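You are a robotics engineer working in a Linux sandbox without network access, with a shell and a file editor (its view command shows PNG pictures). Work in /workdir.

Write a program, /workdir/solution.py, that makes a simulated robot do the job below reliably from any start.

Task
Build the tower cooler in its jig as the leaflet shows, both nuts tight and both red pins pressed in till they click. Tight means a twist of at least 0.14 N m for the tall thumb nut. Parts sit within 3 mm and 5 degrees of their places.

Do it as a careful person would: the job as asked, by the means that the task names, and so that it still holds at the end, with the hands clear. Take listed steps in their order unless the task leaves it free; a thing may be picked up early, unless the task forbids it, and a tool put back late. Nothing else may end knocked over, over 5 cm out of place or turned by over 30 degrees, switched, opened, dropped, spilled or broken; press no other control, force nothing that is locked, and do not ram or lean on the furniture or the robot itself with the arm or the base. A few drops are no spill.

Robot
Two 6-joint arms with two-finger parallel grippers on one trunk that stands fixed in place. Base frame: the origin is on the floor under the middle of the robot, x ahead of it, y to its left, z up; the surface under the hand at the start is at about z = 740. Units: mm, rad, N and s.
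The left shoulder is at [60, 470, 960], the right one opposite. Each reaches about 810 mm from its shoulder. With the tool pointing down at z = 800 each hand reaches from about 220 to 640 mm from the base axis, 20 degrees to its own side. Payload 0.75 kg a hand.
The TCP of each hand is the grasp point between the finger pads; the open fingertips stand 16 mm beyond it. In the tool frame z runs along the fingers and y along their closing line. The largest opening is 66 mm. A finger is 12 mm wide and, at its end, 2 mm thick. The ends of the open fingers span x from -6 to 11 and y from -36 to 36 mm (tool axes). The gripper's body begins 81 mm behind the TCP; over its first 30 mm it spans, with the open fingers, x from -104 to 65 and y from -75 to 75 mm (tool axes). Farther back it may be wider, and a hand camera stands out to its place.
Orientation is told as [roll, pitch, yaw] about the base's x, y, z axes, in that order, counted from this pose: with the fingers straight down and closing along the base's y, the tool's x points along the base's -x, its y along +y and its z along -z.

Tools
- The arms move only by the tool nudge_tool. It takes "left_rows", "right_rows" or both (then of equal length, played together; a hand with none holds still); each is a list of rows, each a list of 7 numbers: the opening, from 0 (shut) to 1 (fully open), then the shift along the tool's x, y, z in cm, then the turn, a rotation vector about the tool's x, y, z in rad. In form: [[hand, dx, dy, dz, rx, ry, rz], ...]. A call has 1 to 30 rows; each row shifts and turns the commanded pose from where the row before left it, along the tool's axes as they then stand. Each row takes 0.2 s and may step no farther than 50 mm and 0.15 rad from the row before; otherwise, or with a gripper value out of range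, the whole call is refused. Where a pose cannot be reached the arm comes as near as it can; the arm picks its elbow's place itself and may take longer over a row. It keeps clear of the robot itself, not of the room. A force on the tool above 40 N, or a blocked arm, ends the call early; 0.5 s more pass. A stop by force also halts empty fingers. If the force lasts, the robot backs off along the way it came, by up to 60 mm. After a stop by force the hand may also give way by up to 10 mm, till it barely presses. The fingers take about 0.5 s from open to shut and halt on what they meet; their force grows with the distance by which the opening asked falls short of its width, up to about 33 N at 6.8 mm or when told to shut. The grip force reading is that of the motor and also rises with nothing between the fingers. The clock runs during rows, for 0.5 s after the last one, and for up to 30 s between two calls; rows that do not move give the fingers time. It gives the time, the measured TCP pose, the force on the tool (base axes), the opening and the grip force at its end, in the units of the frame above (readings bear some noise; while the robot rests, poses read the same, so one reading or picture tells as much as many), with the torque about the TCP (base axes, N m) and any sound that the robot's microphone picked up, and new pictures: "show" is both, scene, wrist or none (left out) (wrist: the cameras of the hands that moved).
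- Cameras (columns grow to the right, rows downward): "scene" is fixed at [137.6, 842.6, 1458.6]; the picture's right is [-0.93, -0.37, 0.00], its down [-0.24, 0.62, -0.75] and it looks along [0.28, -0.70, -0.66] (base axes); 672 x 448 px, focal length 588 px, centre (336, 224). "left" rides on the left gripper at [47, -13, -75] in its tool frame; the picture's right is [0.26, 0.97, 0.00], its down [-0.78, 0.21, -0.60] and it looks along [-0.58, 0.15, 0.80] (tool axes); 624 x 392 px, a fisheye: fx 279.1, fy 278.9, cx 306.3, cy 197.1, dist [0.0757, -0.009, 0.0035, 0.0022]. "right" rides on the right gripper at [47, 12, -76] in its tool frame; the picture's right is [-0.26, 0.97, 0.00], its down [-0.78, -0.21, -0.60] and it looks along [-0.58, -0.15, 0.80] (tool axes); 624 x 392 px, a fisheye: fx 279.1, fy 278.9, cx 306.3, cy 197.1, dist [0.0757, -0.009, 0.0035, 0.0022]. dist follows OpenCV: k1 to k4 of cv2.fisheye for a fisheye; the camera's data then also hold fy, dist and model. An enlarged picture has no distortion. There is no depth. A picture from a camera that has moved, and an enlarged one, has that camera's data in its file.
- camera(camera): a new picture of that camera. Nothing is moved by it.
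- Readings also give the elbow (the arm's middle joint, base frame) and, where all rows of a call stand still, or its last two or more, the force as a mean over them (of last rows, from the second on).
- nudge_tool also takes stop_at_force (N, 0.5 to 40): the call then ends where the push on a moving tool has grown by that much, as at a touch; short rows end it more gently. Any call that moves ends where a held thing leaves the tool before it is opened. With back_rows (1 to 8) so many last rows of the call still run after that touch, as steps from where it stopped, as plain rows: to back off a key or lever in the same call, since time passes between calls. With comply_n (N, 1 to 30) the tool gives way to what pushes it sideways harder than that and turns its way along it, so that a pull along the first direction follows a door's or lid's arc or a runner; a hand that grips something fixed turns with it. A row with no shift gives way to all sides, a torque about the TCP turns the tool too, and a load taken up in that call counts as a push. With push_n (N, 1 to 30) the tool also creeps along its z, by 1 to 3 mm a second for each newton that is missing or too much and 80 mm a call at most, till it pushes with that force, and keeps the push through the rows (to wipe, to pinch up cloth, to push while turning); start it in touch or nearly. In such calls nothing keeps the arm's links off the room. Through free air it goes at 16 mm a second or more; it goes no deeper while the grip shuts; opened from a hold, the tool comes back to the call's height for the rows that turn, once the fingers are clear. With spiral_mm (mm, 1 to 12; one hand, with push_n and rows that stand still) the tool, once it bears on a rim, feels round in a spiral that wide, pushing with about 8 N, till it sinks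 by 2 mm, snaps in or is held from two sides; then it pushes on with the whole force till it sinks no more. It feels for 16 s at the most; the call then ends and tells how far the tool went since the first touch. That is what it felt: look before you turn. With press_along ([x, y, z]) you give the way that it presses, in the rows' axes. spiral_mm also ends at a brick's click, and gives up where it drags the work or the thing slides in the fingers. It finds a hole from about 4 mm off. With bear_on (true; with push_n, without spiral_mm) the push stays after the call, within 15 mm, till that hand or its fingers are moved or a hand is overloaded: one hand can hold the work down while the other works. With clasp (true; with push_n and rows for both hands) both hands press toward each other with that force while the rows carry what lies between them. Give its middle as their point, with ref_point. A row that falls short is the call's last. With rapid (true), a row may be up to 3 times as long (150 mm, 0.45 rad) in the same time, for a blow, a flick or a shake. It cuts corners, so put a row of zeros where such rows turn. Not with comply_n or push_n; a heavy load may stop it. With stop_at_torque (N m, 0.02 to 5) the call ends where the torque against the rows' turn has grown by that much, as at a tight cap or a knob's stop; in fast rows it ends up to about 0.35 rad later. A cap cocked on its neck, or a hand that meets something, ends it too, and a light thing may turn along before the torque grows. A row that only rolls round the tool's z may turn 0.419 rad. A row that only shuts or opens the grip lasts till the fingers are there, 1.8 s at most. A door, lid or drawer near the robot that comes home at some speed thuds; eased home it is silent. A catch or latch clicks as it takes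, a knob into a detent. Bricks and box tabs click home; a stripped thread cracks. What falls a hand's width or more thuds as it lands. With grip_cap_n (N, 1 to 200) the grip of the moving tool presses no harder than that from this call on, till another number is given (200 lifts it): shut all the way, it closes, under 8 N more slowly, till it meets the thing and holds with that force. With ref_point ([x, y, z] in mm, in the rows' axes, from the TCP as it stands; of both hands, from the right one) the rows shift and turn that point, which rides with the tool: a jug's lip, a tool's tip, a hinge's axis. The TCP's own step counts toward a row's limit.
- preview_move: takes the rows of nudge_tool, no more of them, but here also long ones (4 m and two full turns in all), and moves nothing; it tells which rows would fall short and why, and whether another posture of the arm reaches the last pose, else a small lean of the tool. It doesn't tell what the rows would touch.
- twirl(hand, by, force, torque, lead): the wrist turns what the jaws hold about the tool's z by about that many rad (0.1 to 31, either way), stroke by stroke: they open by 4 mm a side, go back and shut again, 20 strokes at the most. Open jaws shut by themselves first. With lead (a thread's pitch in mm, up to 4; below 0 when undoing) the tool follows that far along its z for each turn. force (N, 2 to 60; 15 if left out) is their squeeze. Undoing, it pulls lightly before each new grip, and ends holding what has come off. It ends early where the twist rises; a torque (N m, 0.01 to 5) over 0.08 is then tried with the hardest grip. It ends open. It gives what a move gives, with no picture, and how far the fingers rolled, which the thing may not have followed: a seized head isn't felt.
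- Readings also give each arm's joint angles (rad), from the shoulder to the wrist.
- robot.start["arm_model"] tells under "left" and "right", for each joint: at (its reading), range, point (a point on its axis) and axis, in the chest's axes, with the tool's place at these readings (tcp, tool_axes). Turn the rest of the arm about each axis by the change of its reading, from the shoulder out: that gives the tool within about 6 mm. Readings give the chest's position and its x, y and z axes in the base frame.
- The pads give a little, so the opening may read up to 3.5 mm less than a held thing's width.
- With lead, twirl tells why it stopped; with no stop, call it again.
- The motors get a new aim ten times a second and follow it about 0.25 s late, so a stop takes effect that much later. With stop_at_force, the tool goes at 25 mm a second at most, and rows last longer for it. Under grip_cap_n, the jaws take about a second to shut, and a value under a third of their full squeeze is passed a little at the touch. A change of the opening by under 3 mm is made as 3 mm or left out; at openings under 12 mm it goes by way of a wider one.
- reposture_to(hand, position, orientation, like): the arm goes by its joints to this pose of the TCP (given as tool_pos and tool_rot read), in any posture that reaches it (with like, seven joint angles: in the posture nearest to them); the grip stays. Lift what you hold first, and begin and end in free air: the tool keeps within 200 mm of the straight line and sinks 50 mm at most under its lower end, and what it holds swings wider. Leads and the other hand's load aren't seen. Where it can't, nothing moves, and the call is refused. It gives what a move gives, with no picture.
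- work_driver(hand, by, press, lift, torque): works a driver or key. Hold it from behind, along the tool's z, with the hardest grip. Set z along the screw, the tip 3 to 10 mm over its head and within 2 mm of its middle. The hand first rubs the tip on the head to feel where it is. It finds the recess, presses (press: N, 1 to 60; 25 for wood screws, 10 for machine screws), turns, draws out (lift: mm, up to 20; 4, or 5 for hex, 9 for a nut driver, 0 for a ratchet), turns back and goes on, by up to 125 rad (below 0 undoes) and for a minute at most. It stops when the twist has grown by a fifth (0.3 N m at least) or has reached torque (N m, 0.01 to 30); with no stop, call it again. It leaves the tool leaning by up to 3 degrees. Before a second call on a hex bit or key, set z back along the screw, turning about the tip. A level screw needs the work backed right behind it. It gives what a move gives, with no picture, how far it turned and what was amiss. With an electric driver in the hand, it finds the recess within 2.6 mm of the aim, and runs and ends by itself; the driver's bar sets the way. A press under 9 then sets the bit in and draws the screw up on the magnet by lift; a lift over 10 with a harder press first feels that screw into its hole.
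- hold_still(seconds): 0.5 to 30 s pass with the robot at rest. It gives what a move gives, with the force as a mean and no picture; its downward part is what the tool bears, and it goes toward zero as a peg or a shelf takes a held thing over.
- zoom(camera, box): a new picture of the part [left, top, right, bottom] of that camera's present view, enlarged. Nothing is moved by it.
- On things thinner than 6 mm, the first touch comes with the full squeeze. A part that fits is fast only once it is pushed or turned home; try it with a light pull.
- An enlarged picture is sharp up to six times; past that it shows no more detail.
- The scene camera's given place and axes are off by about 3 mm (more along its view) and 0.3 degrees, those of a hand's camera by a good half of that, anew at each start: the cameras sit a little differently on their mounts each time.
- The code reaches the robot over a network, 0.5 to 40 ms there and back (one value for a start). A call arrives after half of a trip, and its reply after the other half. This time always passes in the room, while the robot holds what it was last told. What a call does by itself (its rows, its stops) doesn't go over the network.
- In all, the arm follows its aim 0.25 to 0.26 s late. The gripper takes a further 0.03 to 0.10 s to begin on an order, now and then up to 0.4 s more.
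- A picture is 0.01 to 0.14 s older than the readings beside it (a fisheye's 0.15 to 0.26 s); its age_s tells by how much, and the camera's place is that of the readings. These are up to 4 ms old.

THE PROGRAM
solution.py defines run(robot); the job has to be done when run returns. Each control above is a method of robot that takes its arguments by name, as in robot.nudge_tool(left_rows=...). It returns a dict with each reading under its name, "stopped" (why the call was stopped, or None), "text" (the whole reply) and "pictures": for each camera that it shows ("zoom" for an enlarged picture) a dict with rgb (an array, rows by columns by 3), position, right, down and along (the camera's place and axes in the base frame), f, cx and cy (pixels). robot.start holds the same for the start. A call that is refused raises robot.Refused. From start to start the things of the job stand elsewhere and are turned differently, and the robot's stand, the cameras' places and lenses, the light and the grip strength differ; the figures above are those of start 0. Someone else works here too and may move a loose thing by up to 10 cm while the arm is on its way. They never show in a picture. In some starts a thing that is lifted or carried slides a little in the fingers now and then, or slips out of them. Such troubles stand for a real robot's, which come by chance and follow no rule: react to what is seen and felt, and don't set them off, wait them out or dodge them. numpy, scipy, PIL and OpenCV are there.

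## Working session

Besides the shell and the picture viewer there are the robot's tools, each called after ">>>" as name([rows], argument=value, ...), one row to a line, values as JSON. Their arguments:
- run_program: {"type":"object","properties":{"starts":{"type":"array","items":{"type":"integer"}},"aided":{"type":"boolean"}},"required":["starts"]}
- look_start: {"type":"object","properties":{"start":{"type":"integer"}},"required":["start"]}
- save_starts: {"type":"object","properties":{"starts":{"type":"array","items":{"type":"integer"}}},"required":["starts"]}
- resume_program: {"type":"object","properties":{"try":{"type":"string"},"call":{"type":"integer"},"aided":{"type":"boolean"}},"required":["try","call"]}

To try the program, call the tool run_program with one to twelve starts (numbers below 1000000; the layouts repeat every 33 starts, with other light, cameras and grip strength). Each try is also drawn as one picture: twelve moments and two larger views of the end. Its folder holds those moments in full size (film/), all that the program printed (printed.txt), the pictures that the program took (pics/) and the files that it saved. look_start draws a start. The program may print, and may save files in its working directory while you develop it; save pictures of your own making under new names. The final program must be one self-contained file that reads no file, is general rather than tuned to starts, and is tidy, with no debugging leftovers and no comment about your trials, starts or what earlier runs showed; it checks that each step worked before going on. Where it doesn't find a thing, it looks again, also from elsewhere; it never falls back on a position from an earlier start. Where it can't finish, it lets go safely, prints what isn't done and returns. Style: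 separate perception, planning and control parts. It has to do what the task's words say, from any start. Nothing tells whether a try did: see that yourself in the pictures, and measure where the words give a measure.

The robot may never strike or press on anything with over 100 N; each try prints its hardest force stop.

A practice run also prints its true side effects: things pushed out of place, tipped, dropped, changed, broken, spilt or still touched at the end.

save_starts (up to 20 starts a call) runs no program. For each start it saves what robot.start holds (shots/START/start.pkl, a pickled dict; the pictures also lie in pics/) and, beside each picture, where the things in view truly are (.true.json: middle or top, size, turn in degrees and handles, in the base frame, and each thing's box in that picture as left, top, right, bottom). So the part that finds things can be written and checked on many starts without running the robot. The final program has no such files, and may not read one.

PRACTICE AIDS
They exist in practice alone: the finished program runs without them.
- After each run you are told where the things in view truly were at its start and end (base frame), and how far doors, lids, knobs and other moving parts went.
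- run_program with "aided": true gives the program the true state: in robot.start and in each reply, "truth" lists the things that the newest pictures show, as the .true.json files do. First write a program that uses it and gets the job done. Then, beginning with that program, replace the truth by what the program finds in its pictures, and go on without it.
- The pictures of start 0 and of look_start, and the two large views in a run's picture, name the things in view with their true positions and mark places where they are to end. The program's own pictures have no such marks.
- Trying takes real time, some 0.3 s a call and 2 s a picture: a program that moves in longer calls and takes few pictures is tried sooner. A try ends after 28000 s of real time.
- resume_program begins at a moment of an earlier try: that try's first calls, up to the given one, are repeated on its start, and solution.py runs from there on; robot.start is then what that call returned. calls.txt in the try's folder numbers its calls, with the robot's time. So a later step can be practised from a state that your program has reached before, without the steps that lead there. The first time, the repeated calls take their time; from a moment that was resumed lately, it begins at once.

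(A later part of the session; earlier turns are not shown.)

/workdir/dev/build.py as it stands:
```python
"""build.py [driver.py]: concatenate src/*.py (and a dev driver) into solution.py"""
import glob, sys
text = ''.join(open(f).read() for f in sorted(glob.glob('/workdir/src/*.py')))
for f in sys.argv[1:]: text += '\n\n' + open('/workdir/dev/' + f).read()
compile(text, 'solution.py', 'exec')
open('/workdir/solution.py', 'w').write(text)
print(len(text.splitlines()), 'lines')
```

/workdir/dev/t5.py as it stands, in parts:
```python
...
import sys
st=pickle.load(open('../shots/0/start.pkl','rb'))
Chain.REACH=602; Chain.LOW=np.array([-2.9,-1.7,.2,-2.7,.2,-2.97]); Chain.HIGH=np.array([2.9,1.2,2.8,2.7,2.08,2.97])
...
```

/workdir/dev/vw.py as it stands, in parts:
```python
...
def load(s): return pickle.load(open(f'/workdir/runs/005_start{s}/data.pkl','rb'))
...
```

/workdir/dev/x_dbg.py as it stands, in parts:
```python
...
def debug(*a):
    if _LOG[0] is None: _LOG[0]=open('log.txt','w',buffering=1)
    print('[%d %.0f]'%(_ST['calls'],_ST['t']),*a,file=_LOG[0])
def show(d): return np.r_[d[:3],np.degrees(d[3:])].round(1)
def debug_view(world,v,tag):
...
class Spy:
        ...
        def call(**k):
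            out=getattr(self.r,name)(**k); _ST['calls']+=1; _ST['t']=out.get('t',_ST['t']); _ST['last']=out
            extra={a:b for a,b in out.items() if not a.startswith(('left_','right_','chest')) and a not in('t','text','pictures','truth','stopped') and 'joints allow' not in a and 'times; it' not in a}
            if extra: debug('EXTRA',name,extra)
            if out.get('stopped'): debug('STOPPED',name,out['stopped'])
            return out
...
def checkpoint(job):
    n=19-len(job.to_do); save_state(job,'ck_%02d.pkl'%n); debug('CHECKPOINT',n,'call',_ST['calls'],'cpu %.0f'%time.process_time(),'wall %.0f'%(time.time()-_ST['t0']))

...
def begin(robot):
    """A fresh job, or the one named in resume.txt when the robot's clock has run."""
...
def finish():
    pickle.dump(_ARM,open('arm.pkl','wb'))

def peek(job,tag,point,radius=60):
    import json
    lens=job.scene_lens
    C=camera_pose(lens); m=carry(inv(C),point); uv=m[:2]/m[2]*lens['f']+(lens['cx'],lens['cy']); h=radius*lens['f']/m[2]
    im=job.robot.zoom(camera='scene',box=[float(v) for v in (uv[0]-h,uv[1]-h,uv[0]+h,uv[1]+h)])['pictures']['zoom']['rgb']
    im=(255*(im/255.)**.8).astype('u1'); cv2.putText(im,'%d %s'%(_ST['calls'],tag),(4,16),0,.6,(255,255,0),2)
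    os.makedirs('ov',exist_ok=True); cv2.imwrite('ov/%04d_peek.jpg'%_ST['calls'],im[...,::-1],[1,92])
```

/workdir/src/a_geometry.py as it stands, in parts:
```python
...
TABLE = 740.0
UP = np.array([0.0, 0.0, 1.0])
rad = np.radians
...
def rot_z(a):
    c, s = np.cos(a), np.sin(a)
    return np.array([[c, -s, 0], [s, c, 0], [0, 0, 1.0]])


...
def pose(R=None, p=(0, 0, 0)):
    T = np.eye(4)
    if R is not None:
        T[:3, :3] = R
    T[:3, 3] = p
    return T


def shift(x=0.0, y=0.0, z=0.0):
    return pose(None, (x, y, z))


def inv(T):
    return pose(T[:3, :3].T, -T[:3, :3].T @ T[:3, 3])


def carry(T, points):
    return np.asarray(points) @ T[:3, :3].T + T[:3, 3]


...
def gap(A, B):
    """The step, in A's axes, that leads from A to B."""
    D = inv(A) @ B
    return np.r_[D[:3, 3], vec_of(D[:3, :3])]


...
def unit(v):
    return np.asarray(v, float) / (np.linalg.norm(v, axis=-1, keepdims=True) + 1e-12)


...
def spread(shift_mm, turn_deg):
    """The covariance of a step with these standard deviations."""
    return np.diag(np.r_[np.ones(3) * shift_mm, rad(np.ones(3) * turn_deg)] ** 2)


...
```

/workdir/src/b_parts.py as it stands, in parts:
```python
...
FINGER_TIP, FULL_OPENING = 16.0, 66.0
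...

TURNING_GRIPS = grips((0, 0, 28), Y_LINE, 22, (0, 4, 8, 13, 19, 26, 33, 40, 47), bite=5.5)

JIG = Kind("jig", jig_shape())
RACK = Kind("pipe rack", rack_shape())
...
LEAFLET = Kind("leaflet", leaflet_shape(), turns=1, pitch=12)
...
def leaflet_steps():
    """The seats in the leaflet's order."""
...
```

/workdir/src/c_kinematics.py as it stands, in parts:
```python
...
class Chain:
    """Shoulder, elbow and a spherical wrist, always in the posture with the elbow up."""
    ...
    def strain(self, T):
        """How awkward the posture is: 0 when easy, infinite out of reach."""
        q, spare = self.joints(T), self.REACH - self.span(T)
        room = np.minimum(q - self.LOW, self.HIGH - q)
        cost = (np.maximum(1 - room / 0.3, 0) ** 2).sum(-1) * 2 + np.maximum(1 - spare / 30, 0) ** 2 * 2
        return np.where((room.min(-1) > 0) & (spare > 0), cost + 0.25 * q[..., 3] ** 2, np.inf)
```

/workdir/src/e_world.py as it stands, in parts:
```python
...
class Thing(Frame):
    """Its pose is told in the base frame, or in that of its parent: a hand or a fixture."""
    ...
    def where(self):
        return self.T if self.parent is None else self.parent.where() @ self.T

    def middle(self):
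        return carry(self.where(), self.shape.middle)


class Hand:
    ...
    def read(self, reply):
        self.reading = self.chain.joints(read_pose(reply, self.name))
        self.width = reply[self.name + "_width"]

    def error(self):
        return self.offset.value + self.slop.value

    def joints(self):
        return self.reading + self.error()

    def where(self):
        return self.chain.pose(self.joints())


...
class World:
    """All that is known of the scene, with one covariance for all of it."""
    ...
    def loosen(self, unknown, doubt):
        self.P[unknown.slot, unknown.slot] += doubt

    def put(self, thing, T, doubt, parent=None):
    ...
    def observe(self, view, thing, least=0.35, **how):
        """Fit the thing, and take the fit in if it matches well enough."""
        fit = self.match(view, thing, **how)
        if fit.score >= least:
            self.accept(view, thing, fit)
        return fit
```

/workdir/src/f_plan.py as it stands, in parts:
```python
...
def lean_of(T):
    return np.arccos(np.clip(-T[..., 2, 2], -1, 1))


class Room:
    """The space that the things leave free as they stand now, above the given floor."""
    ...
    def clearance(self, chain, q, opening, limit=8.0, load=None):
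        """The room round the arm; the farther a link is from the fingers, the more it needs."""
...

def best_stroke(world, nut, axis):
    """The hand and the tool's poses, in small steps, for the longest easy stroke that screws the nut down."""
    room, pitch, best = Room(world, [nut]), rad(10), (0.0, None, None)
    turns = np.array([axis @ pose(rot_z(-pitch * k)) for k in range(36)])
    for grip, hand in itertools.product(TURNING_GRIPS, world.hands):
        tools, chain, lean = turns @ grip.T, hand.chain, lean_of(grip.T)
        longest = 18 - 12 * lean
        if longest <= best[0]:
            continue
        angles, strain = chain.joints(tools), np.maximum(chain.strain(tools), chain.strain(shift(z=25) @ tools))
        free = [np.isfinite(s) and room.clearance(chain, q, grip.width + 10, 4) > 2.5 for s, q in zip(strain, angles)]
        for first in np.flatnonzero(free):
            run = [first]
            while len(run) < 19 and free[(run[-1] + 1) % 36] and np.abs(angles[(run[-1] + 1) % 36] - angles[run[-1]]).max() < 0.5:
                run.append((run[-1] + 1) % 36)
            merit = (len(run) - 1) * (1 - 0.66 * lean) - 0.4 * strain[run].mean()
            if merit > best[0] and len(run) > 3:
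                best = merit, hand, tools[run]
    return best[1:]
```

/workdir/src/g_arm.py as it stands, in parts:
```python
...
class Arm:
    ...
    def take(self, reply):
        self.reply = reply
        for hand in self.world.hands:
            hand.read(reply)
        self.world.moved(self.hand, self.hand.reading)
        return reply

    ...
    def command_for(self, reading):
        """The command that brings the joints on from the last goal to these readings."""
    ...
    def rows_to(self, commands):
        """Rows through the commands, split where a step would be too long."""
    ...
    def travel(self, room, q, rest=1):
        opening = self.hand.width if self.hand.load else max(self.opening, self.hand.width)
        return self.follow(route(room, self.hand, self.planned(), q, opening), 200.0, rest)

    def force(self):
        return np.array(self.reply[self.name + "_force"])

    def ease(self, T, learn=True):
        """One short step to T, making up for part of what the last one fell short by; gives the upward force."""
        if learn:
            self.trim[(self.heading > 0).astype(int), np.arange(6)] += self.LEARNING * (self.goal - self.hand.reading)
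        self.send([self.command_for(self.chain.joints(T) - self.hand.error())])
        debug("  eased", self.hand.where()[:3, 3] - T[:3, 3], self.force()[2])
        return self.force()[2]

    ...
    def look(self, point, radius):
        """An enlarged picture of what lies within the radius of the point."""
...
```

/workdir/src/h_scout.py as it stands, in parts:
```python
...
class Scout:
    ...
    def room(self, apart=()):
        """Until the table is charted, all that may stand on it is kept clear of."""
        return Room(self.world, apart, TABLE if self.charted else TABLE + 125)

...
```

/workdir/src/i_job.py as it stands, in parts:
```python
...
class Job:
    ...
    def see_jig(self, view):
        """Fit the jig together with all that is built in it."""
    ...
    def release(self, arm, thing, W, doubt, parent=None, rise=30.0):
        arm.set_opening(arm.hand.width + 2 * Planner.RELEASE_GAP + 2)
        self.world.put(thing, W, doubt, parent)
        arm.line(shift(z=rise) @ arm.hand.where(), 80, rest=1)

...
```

View /workdir/start0/pics/000_scene.png

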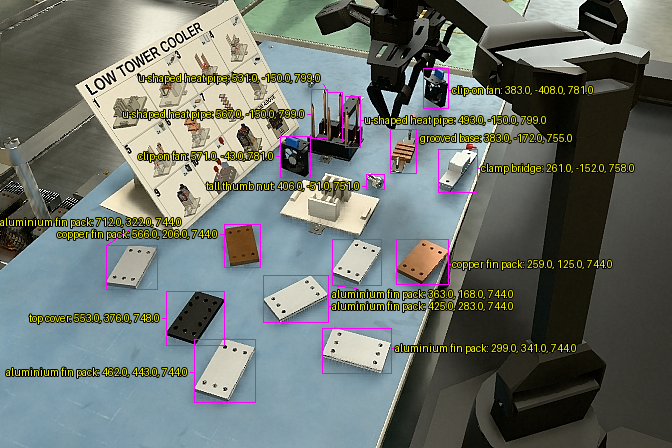

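View /workdir/v/leaf.png

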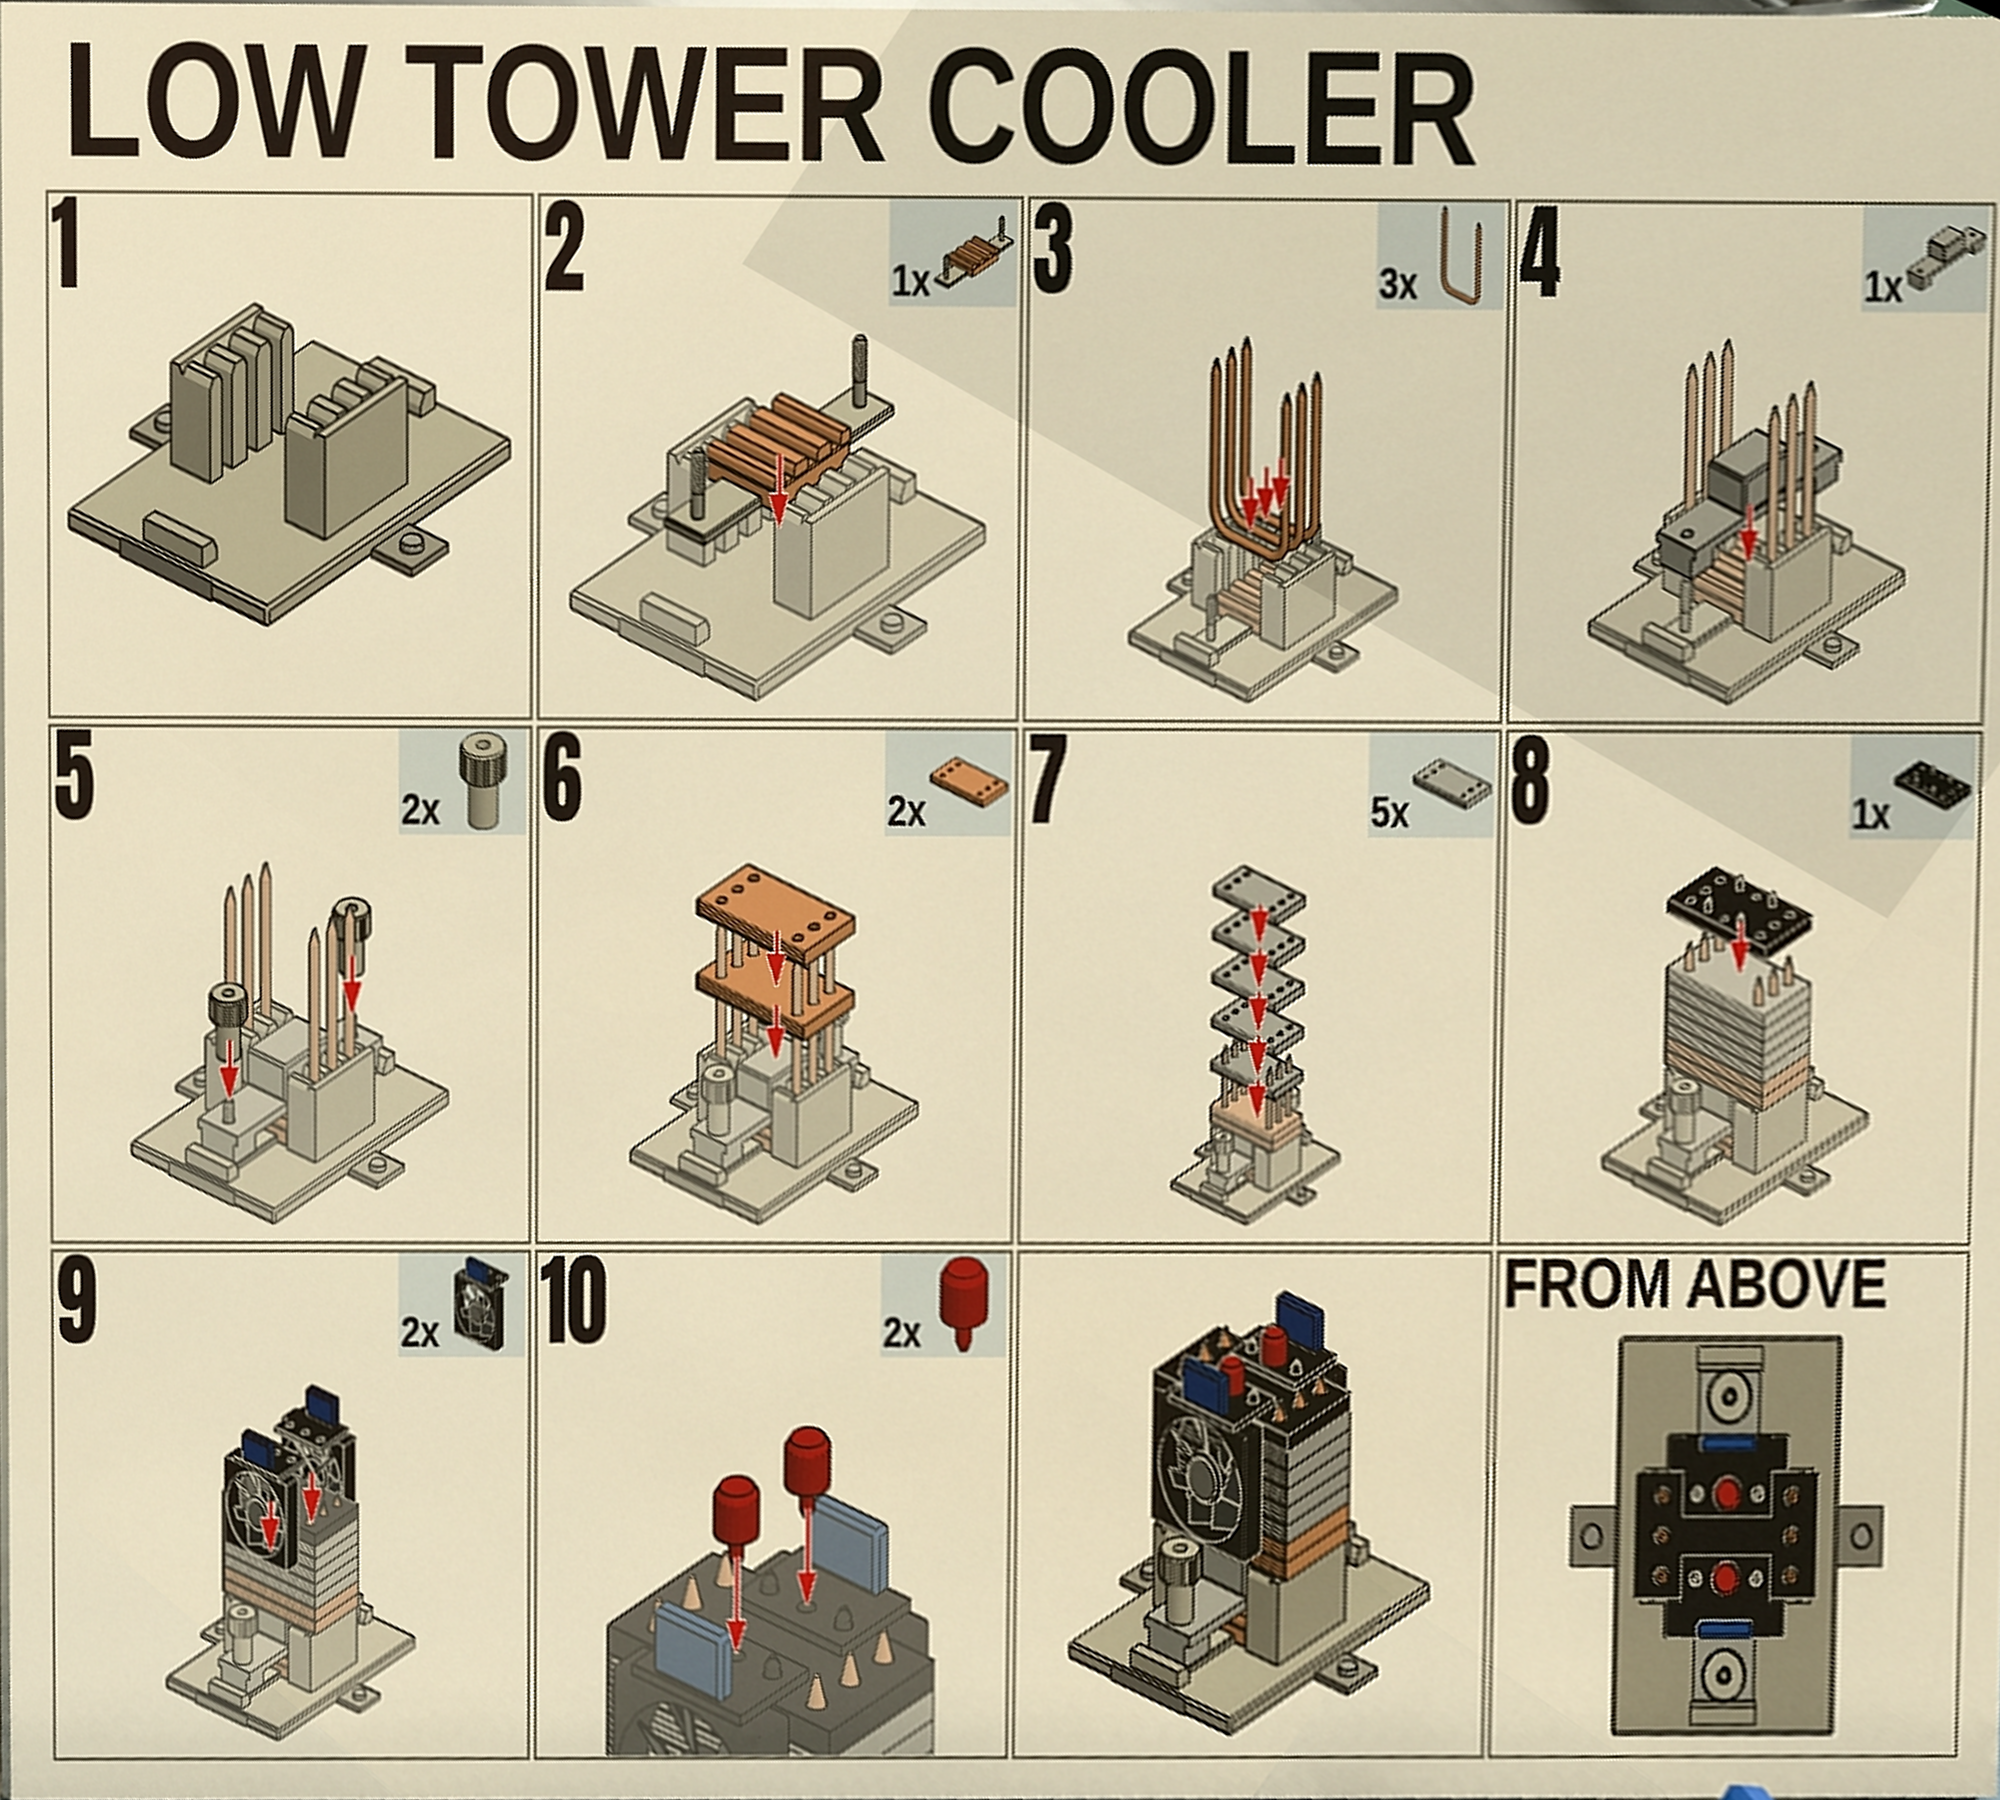

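```bash
cd /workdir; dev/lg 011 7 | tail -50; dev/lg 012 7 | tail; ls runs/011_start7/ov runs/012_start7/ov
```

```text
[250 0] RESUMED 14
[250 0] MOVE thumb nut [ 428.03 -332.72 749.93] right direct 2.9 lean 49.0 30.0
[252 369] pick fit thumb nut 0.25 281 [0. 0. 0. 0. 0. 0.]
[254 372] MOVE thumb nut [ 356.11 -280.63 749.93] right direct 2.9 lean 48.0 30.0
[256 375] pick fit thumb nut 0.41 332 [-0.1 2.8 -0.8 3.4 0.1 -0.7]
[258 377] eased [ 0.71 -0.22 -0.66] 0.7
[259 378] eased [ 1.28 -0.47 -0.09] 1.8
[260 378] eased [ 0.57 0.29 -0.19] 0.9
[261 379] eased [ 0.61 0.19 -0.29] 1.3
[262 380] gripped 20.6 33.1 [ 0.2 -0.8 0.4 0.3 -0.3 0. ]
[266 389] load fit 0.53 129 [-0.5 0.4 -3.3 0.5 6.2 0.8]
[266 389] jig fit 0.61 181 [406.26 0.13 740.11]
[269 391] eased [-0.54 -0.87 -0.57] 0.6
[270 392] eased [-1.31 -1.3 -3.46] 0.2
[271 392] load fit 0.56 143 [-2.1 -0.2 1.5 -0.4 10.4 -0.7]
[271 392] jig fit 0.56 161 [406.11 0.15 740.11]
[272 393] eased [ 1.03 0.63 -0.82] 0.2
[273 394] eased [0.94 1.26 1.05] 0.3
[273 394] at [ 0.98 1.4 17.09] [-0.11 -0.2 -0. ] [1. 0.9 0.3] 20.6
[274 394] eased [0.24 0.55 0.36] 0.2
[274 394] at [ 0.22 0.64 15.39] [-0.03 -0.14 0.09] [1.4 0.8 0.2] 20.6
[275 395] eased [0.39 0.37 0.66] 1.2
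[275 395] at [ 0.38 0.46 11.19] [-0.03 -0.15 0.04] [ 1.7 -0.1 1.2] 20.6
[276 396] eased [ 0.65 -0.24 0.16] 1.4
[276 396] at [ 0.59 -0.15 6.18] [ 0.01 -0.16 0.15] [-5.5 -4. 1.4] 20.6
[277 396] eased [0.84 0.49 4.65] 5.3
[277 396] at [0.82 0.66 6.2 ] [-0.06 -0.28 0.01] [-5. -4. 5.3] 20.6
[277 396] height 6.196529144643819
[278 396] load fit 0.66 134 [-0.5 0.1 -0. 0. 0.9 0.2]
[278 396] jig fit 0.63 133 [406.04 0.09 740.11]
[278 396] at [-0.4 -0.3 5.3 -0.3 0.6 0.2]
[279 396] CHECKPOINT 6 call 279 cpu 2 wall 34
[279 0] RESUMED 13
[282 400] jig fit 0.55 137 [406.05 0.08 740.12]
[282 400] nut rel 0.37 [ 0.4 -0.1 4.5 -0.7 -0.6 -0.4]
[283 400] Traceback (most recent call last):
 File "solution.py", line 2092, in run
 t=time.time(); hand,tools=best_stroke(world,thing,jig.T@seat.T); debug('stroke',hand.name,len(tools),np.degrees(lean_of(tools[0])),time.time()-t)
 ^^^^^^^^^
AttributeError: 'NoneType' object has no attribute 'name'

runs/011_start7/ov:
0252_pick1.jpg
0254_scan2.jpg
0256_pick3.jpg
0266_over4.jpg
0267_peek.jpg
0271_over5.jpg
0278_over6.jpg
0279_peek.jpg

runs/012_start7/ov:
0282_rel1.jpg
0283_peek.jpg
```

```bash
cd /workdir/dev; cat > t6.py <<'EOF'
from lib import *
import sys
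st=pickle.load(open('../shots/0/start.pkl','rb'))
Chain.REACH=602; Chain.LOW=np.array([-2.9,-1.7,.2,-2.9,.2,-2.97]); Chain.HIGH=np.array([2.9,1.2,2.8,2.9,2.1,2.97])
def scene(x,y):
    w=World(st); J=shift(x,y,TABLE); jig=w.put(Thing(JIG,J),J,spread(1,1))
    for s in leaflet_steps()[:5]: w.put(Thing(s.kind,s.T),shift(z=1.2)@s.T,spread(1,1),jig)
    w.put(Thing(RACK,None),shift(x+70,y-200,740),spread(1,1)); w.put(Thing(LEAFLET,None),shift(x+228,y,740),spread(1,1))
    return w,J
for (x,y) in ((410,0),(460,0),(510,0),(510,-100)):
  w,J=scene(x,y); room=Room(w)
  c=carry(J,(56,0,27.2+28.5))
  print('jig',x,y)
  for h in (1,0):
   ch=w.hands[h].chain
   if y and h==0: continue
   for a in (25,40,50,60,70,80,-50,-60,-70,-80):
    out=''
    for p in np.arange(180,330,3):
        az=p if h else -p
        z=-np.array([np.sin(rad(abs(a)))*np.cos(rad(az)),np.sin(rad(abs(a)))*np.sin(rad(az)),np.cos(rad(a))])
        yv=np.sign(a)*unit(np.cross(UP,z)); R=np.c_[np.cross(yv,z),yv,z]
        T=pose(R,c)@shift(z=4-FINGER_TIP)
        v=room.clearance(ch,ch.joints(T),27,5) if np.isfinite(ch.strain(T)) else -99
        out+='.' if v<-50 else '#' if v<-2 else '-' if v<0 else str(int(v))
    print('  ','LR'[h],'%4d'%a,'camup' if R[2,0]>0 else 'camdn',out)
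EOF
python3 t6.py
```

```text
jig 410 0
   R   25 camdn ############################--13455555555.........
   R   40 camdn ############################--13455555555.........
   R   50 camdn #############.......########--13455555555.........
   R   60 camdn ################..#########--13555555555..........
   R   70 camdn ##############.....########-1455555555............
   R   80 camdn #############........######----00000..............
   R  -50 camup #############.......########--13455555555.........
   R  -60 camup ################..######################..........
   R  -70 camup ###############....###################............
   R  -80 camup ##############.....#################..............
   L   25 camdn ############################-023555555555.........
   L   40 camdn ############################-023555555555.........
   L   50 camdn #############.......########-023555555555.........
   L   60 camdn ################..#########--13555555555..........
   L   70 camdn ##############.....########01455555555............
   L   80 camdn #############........######----00000..............
   L  -50 camup #############.......########-023555555555.........
   L  -60 camup ################..##########-02455555555..........
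   L  -70 camup ###############....###################............
   L  -80 camup ##############.....#################..............
jig 460 0
   R   25 camdn ############################--13..................
   R   40 camdn ############################--13455...............
   R   50 camdn ############.......#########--134555..............
   R   60 camdn ###############..##########--135555...............
   R   70 camdn ##############....#########-145555................
   R   80 camdn #############......########----0..................
   R  -50 camup ############.......#########--134555..............
   R  -60 camup ###############..##################...............
   R  -70 camup ##############....################................
   R  -80 camup #############.....##############..................
   L   25 camdn ############################-023..................
   L   40 camdn ############################-023555...............
   L   50 camdn ############.......#########-0235555..............
   L   60 camdn ###############..##########--135555...............
   L   70 camdn ##############....#########0145555................
   L   80 camdn #############......########----0..................
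   L  -50 camup ############.......#########-0235555..............
   L  -60 camup ###############..###########-024555...............
   L  -70 camup ##############....################................
   L  -80 camup #############.....##############..................
jig 510 0
   R   25 camdn ..................................................
   R   40 camdn .###########################-.....................
   R   50 camdn ############.....###########--....................
   R   60 camdn #############....##########--1....................
   R   70 camdn #############...###########-1.....................
   R   80 camdn ..###########....##########.......................
   R  -50 camup ############.....###########--....................
   R  -60 camup #############....#############....................
   R  -70 camup #############...#############.....................
   R  -80 camup ..###########....##########.......................
   L   25 camdn ..................................................
   L   40 camdn .###########################-.....................
   L   50 camdn ############.....###########-0....................
   L   60 camdn #############....##########--1....................
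   L   70 camdn #############...###########01.....................
   L   80 camdn ..###########....##########.......................
   L  -50 camup ############.....###########-0....................
   L  -60 camup #############....###########-0....................
   L  -70 camup #############...#############.....................
   L  -80 camup ..###########....##########.......................
jig 510 -100
   R   25 camdn ############################--13455...............
   R   40 camdn ############################--134555..............
   R   50 camdn #########.......############--134555..............
   R   60 camdn ###########...#############--135555...............
   R   70 camdn ##########.....############-14555.................
   R   80 camdn #########.......###########----...................
   R  -50 camup #########.......############--134555..............
   R  -60 camup ###########...#####################...............
   R  -70 camup ###########....##################.................
   R  -80 camup ##########.....################...................
```

```bash
cd /workdir/dev; python3 -c "
import pickle
s=pickle.load(open('../shots/0/start.pkl','rb'))
for h in ('right',):
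    m=s['arm_model'][h]
    print({k:v for k,v in m.items() if k!='joints'} if isinstance(m,dict) else '')
    for j in (m['joints'] if isinstance(m,dict) and 'joints' in m else m): print(j)
print([k for k in s if k not in ('pictures','arm_model')])
print(s['text'][:1500])
"; cat t2.py; cat ../shots/0/pics/*scene.true.json | head -c 1500
```

```text
{'at': [0.90792, 0.3084, 0.0, 1.39347, -0.00035, 1.45211, 0.90513], 'range': [[-3.05433, 3.05433], [-1.81514, 1.22173], [0.0, 0.0], [0.03491, 3.10669], [-3.05433, 3.05433], [-1.8326, 2.19911], [-3.05433, 3.05433]], 'point': [[60.0, -470.0, -48.1], [60.0, -470.0, 0.0], [60.0, -470.0, 0.0], [151.0, -353.5, 267.8], [273.0, -197.2, 241.6], [334.0, -119.1, 228.6], [333.2, -120.1, 123.8]], 'axis': [[0.0, 0.0, 1.0], [-0.7882, 0.6154, 0.0], [0.0, 0.0, 0.0], [-0.7882, 0.6154, 0.0], [0.6102, 0.7814, -0.1307], [-0.7882, 0.6154, -0.0003], [-0.0074, -0.01, -0.9999]], 'slides': [False, False, False, False, False, False, False], 'tcp': [332.6, -121.1, 28.8], 'tool_axes': [[-1.0, -0.0019, 0.0066], [-0.002, 0.9999, -0.01], [-0.0066, -0.01, -0.9999]]}
at
range
point
axis
slides
tcp
tool_axes
['stopped', 'text', 't', 'left_tool_pos', 'left_tool_rot', 'left_force', 'left_torque', 'left_width', 'left_grasp_force', 'left_joint angles', 'left_elbow', 'right_tool_pos', 'right_tool_rot', 'right_force', 'right_torque', 'right_width', 'right_grasp_force', 'right_joint angles', 'right_elbow', 'chest position', 'chest axes']
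t: 0.0
left_tool_pos: [324.9, 141.3, 1037.9]
left_tool_rot: [0.011, 0.008, -0.002]
left_force: [-0.6, 0.9, 0.4]
left_torque: [-0.02, 0.0, 0.01]
left_width: 66.0
left_grasp_force: 0.1
left_joint angles: [0.892, 0.225, 0.0, 1.351, 0.0, 1.58, 0.89]
left_elbow: [137.9, 373.2, 1239.0]
right_tool_pos: [332.7, -121.2, 988.9]
right_tool_rot: [-0.01, 0.007, 0.002]
right_force: [0.0, -0.2, -0.1]
right_torque: [-0.02, 0.02, -0.02]
right_width: 66.0
right_grasp_force: 0.0
right_joint angles: [0.908, 0.309, 0.0, 1.393, 0.0, 1.452, 0.906]
right_elbow: [150.9, -354.0, 1228.0]
chest position: [0.1, -0.0, 960.0]
chest axes: [[1.0, -0.0002, 0.0], [0.0002, 1.0, 0.0], [0.0, 0.0, 1.0]]
from lib import *
import json
def truth(s): return json.load(open(f'../shots/{s}/pics/000_scene.true.json'))['things']
NAMES={'grooved base':BASE,'clamp bridge':BRIDGE,'copper fin pack':COPPER_PACK,'aluminium fin pack':ALUMINIUM_PACK,'top cover':COVER,'clip-on fan':FAN,'tall thumb nut':NUT,'u-shaped heat pipe':PIPE}
def calibrated(s):
    S,V,LOG=pickle.load(open(f'../runs/006_start{s}/data.pkl','rb')); w=World(S)
    for i in (11,12,13,5,6,4):
        v=mkview(w,V[i])
        if not w.all(JIG): add_missing(w,[Finder(w,v)],[JIG])
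        elif w.observe(v,w.all(JIG)[0],.55).score<.55: print('rejoin',s,i,Finder(w,v).rejoin(w.all(JIG)[0]))
    return S,V,w
if __name__=='__main__':
  for s in map(int,sys.argv[1:]):
    S,V,w=calibrated(s); t0=time.time(); DEBUG[0]=len(sys.argv)==2
    F=[Finder(w,mkview(w,r)) for r in V if r[0]=='survey']; tm=TableMap()
    for f in F: w.aim_view(f.view); tm.add(f)
    L=tm.leaflet(); print(s,'leaflet',None if L is None else (L[:2,3],np.degrees(np.arctan2(L[1,0],L[0,0]))),w.all(JIG)[0].T[:2,3])
    if L is not None: w.put(Thing(LEAFLET,L),L,on_table(L,5,1))
    for kinds in ([RACK],[BLOCK,BASE,BRIDGE,NUT,*PLATES,FAN,PIN]):
        add_missing(w,F,kinds)
    print('missing',[(k,k.count-len(w.all(k))) for k in FIXTURES+PARTS if len(w.all(k))<k.count],'%.1fs'%(time.time()-t0))
    print('err',[round(min([norm(x.middle()[:2]-t['centre'][:2]) for x in w.all(NAMES[t['name']])] or [-1]),1) for t in truth(s)])
    mont([overlay(w,f.view) for f in F],4,f'../v/s{s}.png',.75)
{"time_s": 0.0, "things": [{"name": "grooved base", "centre": [383.0, -172.0, 755.0], "size": [40.0, 132.0, 31.0], "yaw": -176.0, "tilt": 0, "foot_top_z": [740.0, 771.0], "box": [390, 129, 416, 173]}, {"name": "u-shaped heat pipe", "centre": [493.0, -150.0, 799.0], "size": [72.0, 6.0, 109.0], "yaw": -90.0, "tilt": 1, "foot_top_z": [744.0, 853.0], "box": [345, 96, 360, 147]}, {"name": "u-shaped heat pipe", "centre": [531.0, -150.0, 799.0], "size": [72.0, 6.0, 109.0], "yaw": -90.0, "tilt": 1, "foot_top_z": [744.0, 853.0], "box": [327, 92, 342, 141]}, {"name": "u-shaped heat pipe", "centre": [567.0, -150.0, 799.0], "size": [72.0, 6.0, 109.0], "yaw": -90.0, "tilt": 1, "foot_top_z": [744.0, 853.0], "box": [311, 89, 327, 138]}, {"name": "clamp bridge", "centre": [261.0, -152.0, 758.0], "size": [30.0, 132.0, 36.0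], "yaw": -10.0, "tilt": 0, "foot_top_z": [740.0, 776.0], "box": [438, 149, 477, 192]}, {"name": "copper fin pack", "centre": [566.0, 206.0, 744.0], "size": [90.0, 50.0, 9.0], "yaw": 126.0, "tilt": 0, "foot_top_z": [740.0, 749.0], "box": [224, 224, 260, 267]}, {"name": "copper fin pack", "centre": [259.0, 125.0, 744.0], "size": [90.0, 50.0, 9.0], "yaw": 76.0, "tilt": 0, "foot_top_z": [740.0, 749.0], "box": [396, 239, 448, 284]}, {"name": "aluminium fin pack", "centre": [462.0, 443.0, 744.0], "size": [90.0, 50.0, 9.0], "yaw": -86.0, "tilt": 0, "foot_top_z": [740.0, 749.0], "box": [194, 339, 255, 402]}, {"name": "aluminium fin pack", "centre": [363.0, 168.0, 744.0], "size": [9
```

```bash
cd /workdir; python3 - <<'EOF'
import re
p='src/f_plan.py'; s=open(p).read()
i=s.index('def best_stroke')
s=s[:i]+'''def best_stroke(world, nut, axis):
    """The hand and the tool's poses, in small steps, for the longest easy stroke that screws the nut down."""
    room, count, best = Room(world, [nut]), 120, (0.0, None, None)
    turns = np.array([axis @ pose(rot_z(-2 * np.pi * k / count)) for k in range(count)])
    for need in (2.5, 0.5, -1.5):
        for grip, hand in itertools.product(TURNING_GRIPS, world.hands):
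            tools, chain, worth = turns @ grip.T, hand.chain, 1 - 0.3 * lean_of(grip.T)
            angles, strain = chain.joints(tools), np.maximum(chain.strain(tools), chain.strain(tools @ shift(z=-25)))
            if min(np.isfinite(strain).sum() - 1, count // 2) * worth <= best[0]:
                continue
            free = [np.isfinite(s) and room.clearance(chain, q, grip.width + 6, 4) > need for s, q in zip(strain, angles)]
            for first in np.flatnonzero(free):
                run, after = [first], (first + 1) % count
                while len(run) <= count // 2 and free[after] and np.abs(angles[after] - angles[run[-1]]).max() < 0.3:
                    run, after = run + [after], (after + 1) % count
                merit = (len(run) - 1) * worth * (1 - 0.05 * strain[run].mean())
                if merit > best[0]:
                    best = merit, hand, tools[run]
        if best[0] > 2.5:
            break
    return best[1:]
'''
open(p,'w').write(s)
p='src/b_parts.py'; s=open(p).read()
s=s.replace("(0, 4, 8, 13, 19, 26, 33, 40, 47), bite=5.5)","(0, 13, 26, 33, 40, 47, 54, 61), bite=5)")
open(p,'w').write(s)
EOF
cat > dev/t7.py <<'EOF'
from lib import *
st=pickle.load(open('../shots/0/start.pkl','rb'))
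def scene(x,y):
    w=World(st); J=shift(x,y,TABLE); jig=w.put(Thing(JIG,J),J,spread(1,1))
    for s in leaflet_steps()[:5]: w.put(Thing(s.kind,s.T),shift(z=1.2)@s.T,spread(1,1),jig)
    w.put(Thing(RACK,None),shift(x+70,y-200,740),spread(1,1)); w.put(Thing(LEAFLET,None),shift(x+228,y,740),spread(1,1))
    return w,J
for (x,y) in ((410,0),(410,50),(460,0),(460,-50),(460,100),(510,0),(510,-50),(510,-100),(510,-150)):
  w,J=scene(x,y)
  for sx in (56,-56):
    t=time.time(); h,tools=best_stroke(w,None,J@shift(sx,0,28))
    print((x,y),sx,h and (h.name,3*len(tools)-3,np.degrees(lean_of(tools[0])).round()),'%.1f'%(time.time()-t))
EOF
cd dev; python3 t7.py
```

```text
(410, 0) 56 ('left', 27, np.float64(26.0)) 0.8
(410, 0) -56 ('left', 174, np.float64(0.0)) 0.2
(410, 50) 56 ('left', 117, np.float64(0.0)) 0.4
(410, 50) -56 ('left', 174, np.float64(0.0)) 0.1
(460, 0) 56 ('left', 12, np.float64(47.0)) 0.5
(460, 0) -56 ('left', 174, np.float64(0.0)) 0.2
(460, -50) 56 ('right', 21, np.float64(26.0)) 0.6
(460, -50) -56 ('right', 174, np.float64(0.0)) 0.1
(460, 100) 56 ('left', 111, np.float64(0.0)) 0.5
(460, 100) -56 ('left', 174, np.float64(0.0)) 0.1
(510, 0) 56 ('right', 3, np.float64(61.0)) 1.0
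(510, 0) -56 ('right', 111, np.float64(26.0)) 0.4
(510, -50) 56 ('right', 12, np.float64(61.0)) 0.9
(510, -50) -56 ('right', 174, np.float64(0.0)) 0.1
(510, -100) 56 ('right', 18, np.float64(13.0)) 0.4
(510, -100) -56 ('right', 174, np.float64(0.0)) 0.1
(510, -150) 56 ('right', 36, np.float64(13.0)) 0.5
(510, -150) -56 ('right', 174, np.float64(0.0)) 0.1
```

```bash
cd /workdir; cat > dev/x_nut2.py <<'EOF'
def run(robot):
    robot=Spy(robot); job,fresh=begin(robot)
    try:
        world=job.world; arm,thing,seat,target=job.exp; jig=job.jig
        job.release(arm,thing,shift(z=6)@seat.T,spread((.5,.5,2),2),jig,35)
        def side(tag):
            v=arm.look(thing.middle(),45); job.see_jig(v); world.loosen(thing,spread((.1,.1,3),.3)); f=world.observe(v,thing)
            debug('nut',tag,round(f.score,2),show(gap(seat.T,thing.T))); debug_view(world,v,tag); peek(job,tag,thing.middle(),45)
        hand,tools=best_stroke(world,thing,jig.T@shift(z=3)@seat.T); debug('stroke',hand.name,len(tools),np.degrees(lean_of(tools[0])))
        rel=inv(jig.T)@tools
        arm=job.scout.call(hand); ch=arm.chain; arm.opening=30
        arm.travel(Room(world),ch.joints(tools[0]@shift(z=-30)))
        side('rel')
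        for h in (18,9,2): arm.ease(jig.T@rel[0]@shift(z=-h))
        def go(T): return arm.rows_to([arm.command_for(ch.joints(jig.T@T)-hand.error())])
        total=0
        for k in range(60):
            rows=[]
            for _ in range(2):
                rows+=go(rel[0]); arm.opening=18.0; rows+=go(rel[0])
                for T in rel[2::2]: rows+=go(T)
                rows+=go(rel[-1]); arm.opening=29.0; rows+=go(rel[-1])
                for T in rel[-3::-3]: rows+=go(T)
            t0=_ST['t']
            r=arm.take(robot.nudge_tool(**{arm.name+'_rows':rows},stop_at_torque=0.17))
            total+=2
            debug('turned',total,len(rows),round(r['t']-t0,1),r['stopped'],show(gap(jig.T@rel[0],hand.where())),arm.force(),r[arm.name+'_torque'],hand.width)
            if r['stopped']: debug(r['text']); break
            if k%5==4: side('k%d'%total)
        side('end')
        job.to_do.pop(0); checkpoint(job)
    except Exception as e:
        debug(traceback.format_exc()); print(repr(e))
    finish()
EOF
python3 dev/build.py x_dbg.py x_nut2.py; cat resume.txt
```

```text
2118 lines
/workdir/runs/011_start7/ck_06.pkl
```

>>> resume_program(try="011_start7", call=279)

```text
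start 7: the program ran to its end; ended at 838 s after 95 calls; force stops 0; side effects: cooler nut0 is still touched; picture: runs/013_start7/film.png
truly, at the start (base frame, mm): grooved base middle [341.0, -130.0, 755.0], turned -88.0 degrees; u-shaped heat pipe middle [443.0, -200.0, 799.0], turned -90.0 degrees; u-shaped heat pipe middle [481.0, -200.0, 799.0], turned -90.0 degrees; u-shaped heat pipe middle [517.0, -200.0, 799.0], turned -90.0 degrees; clamp bridge middle [304.0, -193.0, 758.0], turned -83.0 degrees; copper fin pack middle [514.0, 349.0, 744.0], turned -83.0 degrees; copper fin pack middle [388.0, 117.0, 744.0], turned 20.0 degrees; aluminium fin pack middle [242.0, 165.0, 744.0], turned -56.0 degrees; aluminium fin pack middle [234.0, 30.0, 744.0], turned -61.0 degrees; aluminium fin pack middle [343.0, 407.0, 744.0], turned -18.0 degrees; aluminium fin pack middle [413.0, 231.0, 744.0], turned 37.0 degrees; aluminium fin pack middle [275.0, 289.0, 744.0], turned -152.0 degrees; top cover middle [535.0, 195.0, 748.0], turned 103.0 degrees; clip-on fan middle [363.0, -493.0, 781.0], turned 65.0 degrees; clip-on fan middle [673.0, -373.0, 781.0], turned -29.0 degrees; tall thumb nut middle [427.0, -332.0, 751.0], turned 121.0 degrees
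truly, at the end (base frame, mm): grooved base middle [410.0, 0.0, 763.0], turned 91.0 degrees; u-shaped heat pipe middle [394.0, 0.0, 811.0], turned -90.0 degrees; u-shaped heat pipe middle [410.0, 0.0, 811.0], turned -90.0 degrees; u-shaped heat pipe middle [426.0, 0.0, 811.0], turned -90.0 degrees; clamp bridge middle [410.0, 0.0, 770.0], turned 90.0 degrees; copper fin pack middle [514.0, 349.0, 744.0], turned -83.0 degrees; copper fin pack middle [388.0, 117.0, 744.0], turned 20.0 degrees; aluminium fin pack middle [242.0, 165.0, 744.0], turned -56.0 degrees; aluminium fin pack middle [343.0, 407.0, 744.0], turned -18.0 degrees; aluminium fin pack middle [413.0, 231.0, 744.0], turned 37.0 degrees; aluminium fin pack middle [275.0, 289.0, 744.0], turned -152.0 degrees; top cover middle [535.0, 195.0, 748.0], turned 103.0 degrees; clip-on fan middle [363.0, -493.0, 781.0], turned 65.0 degrees; clip-on fan middle [673.0, -373.0, 781.0], turned -29.0 degrees; tall thumb nut middle [466.0, 1.0, 784.0], turned -53.0 degrees; tall thumb nut middle [274.0, -66.0, 751.0], turned 92.0 degrees
```

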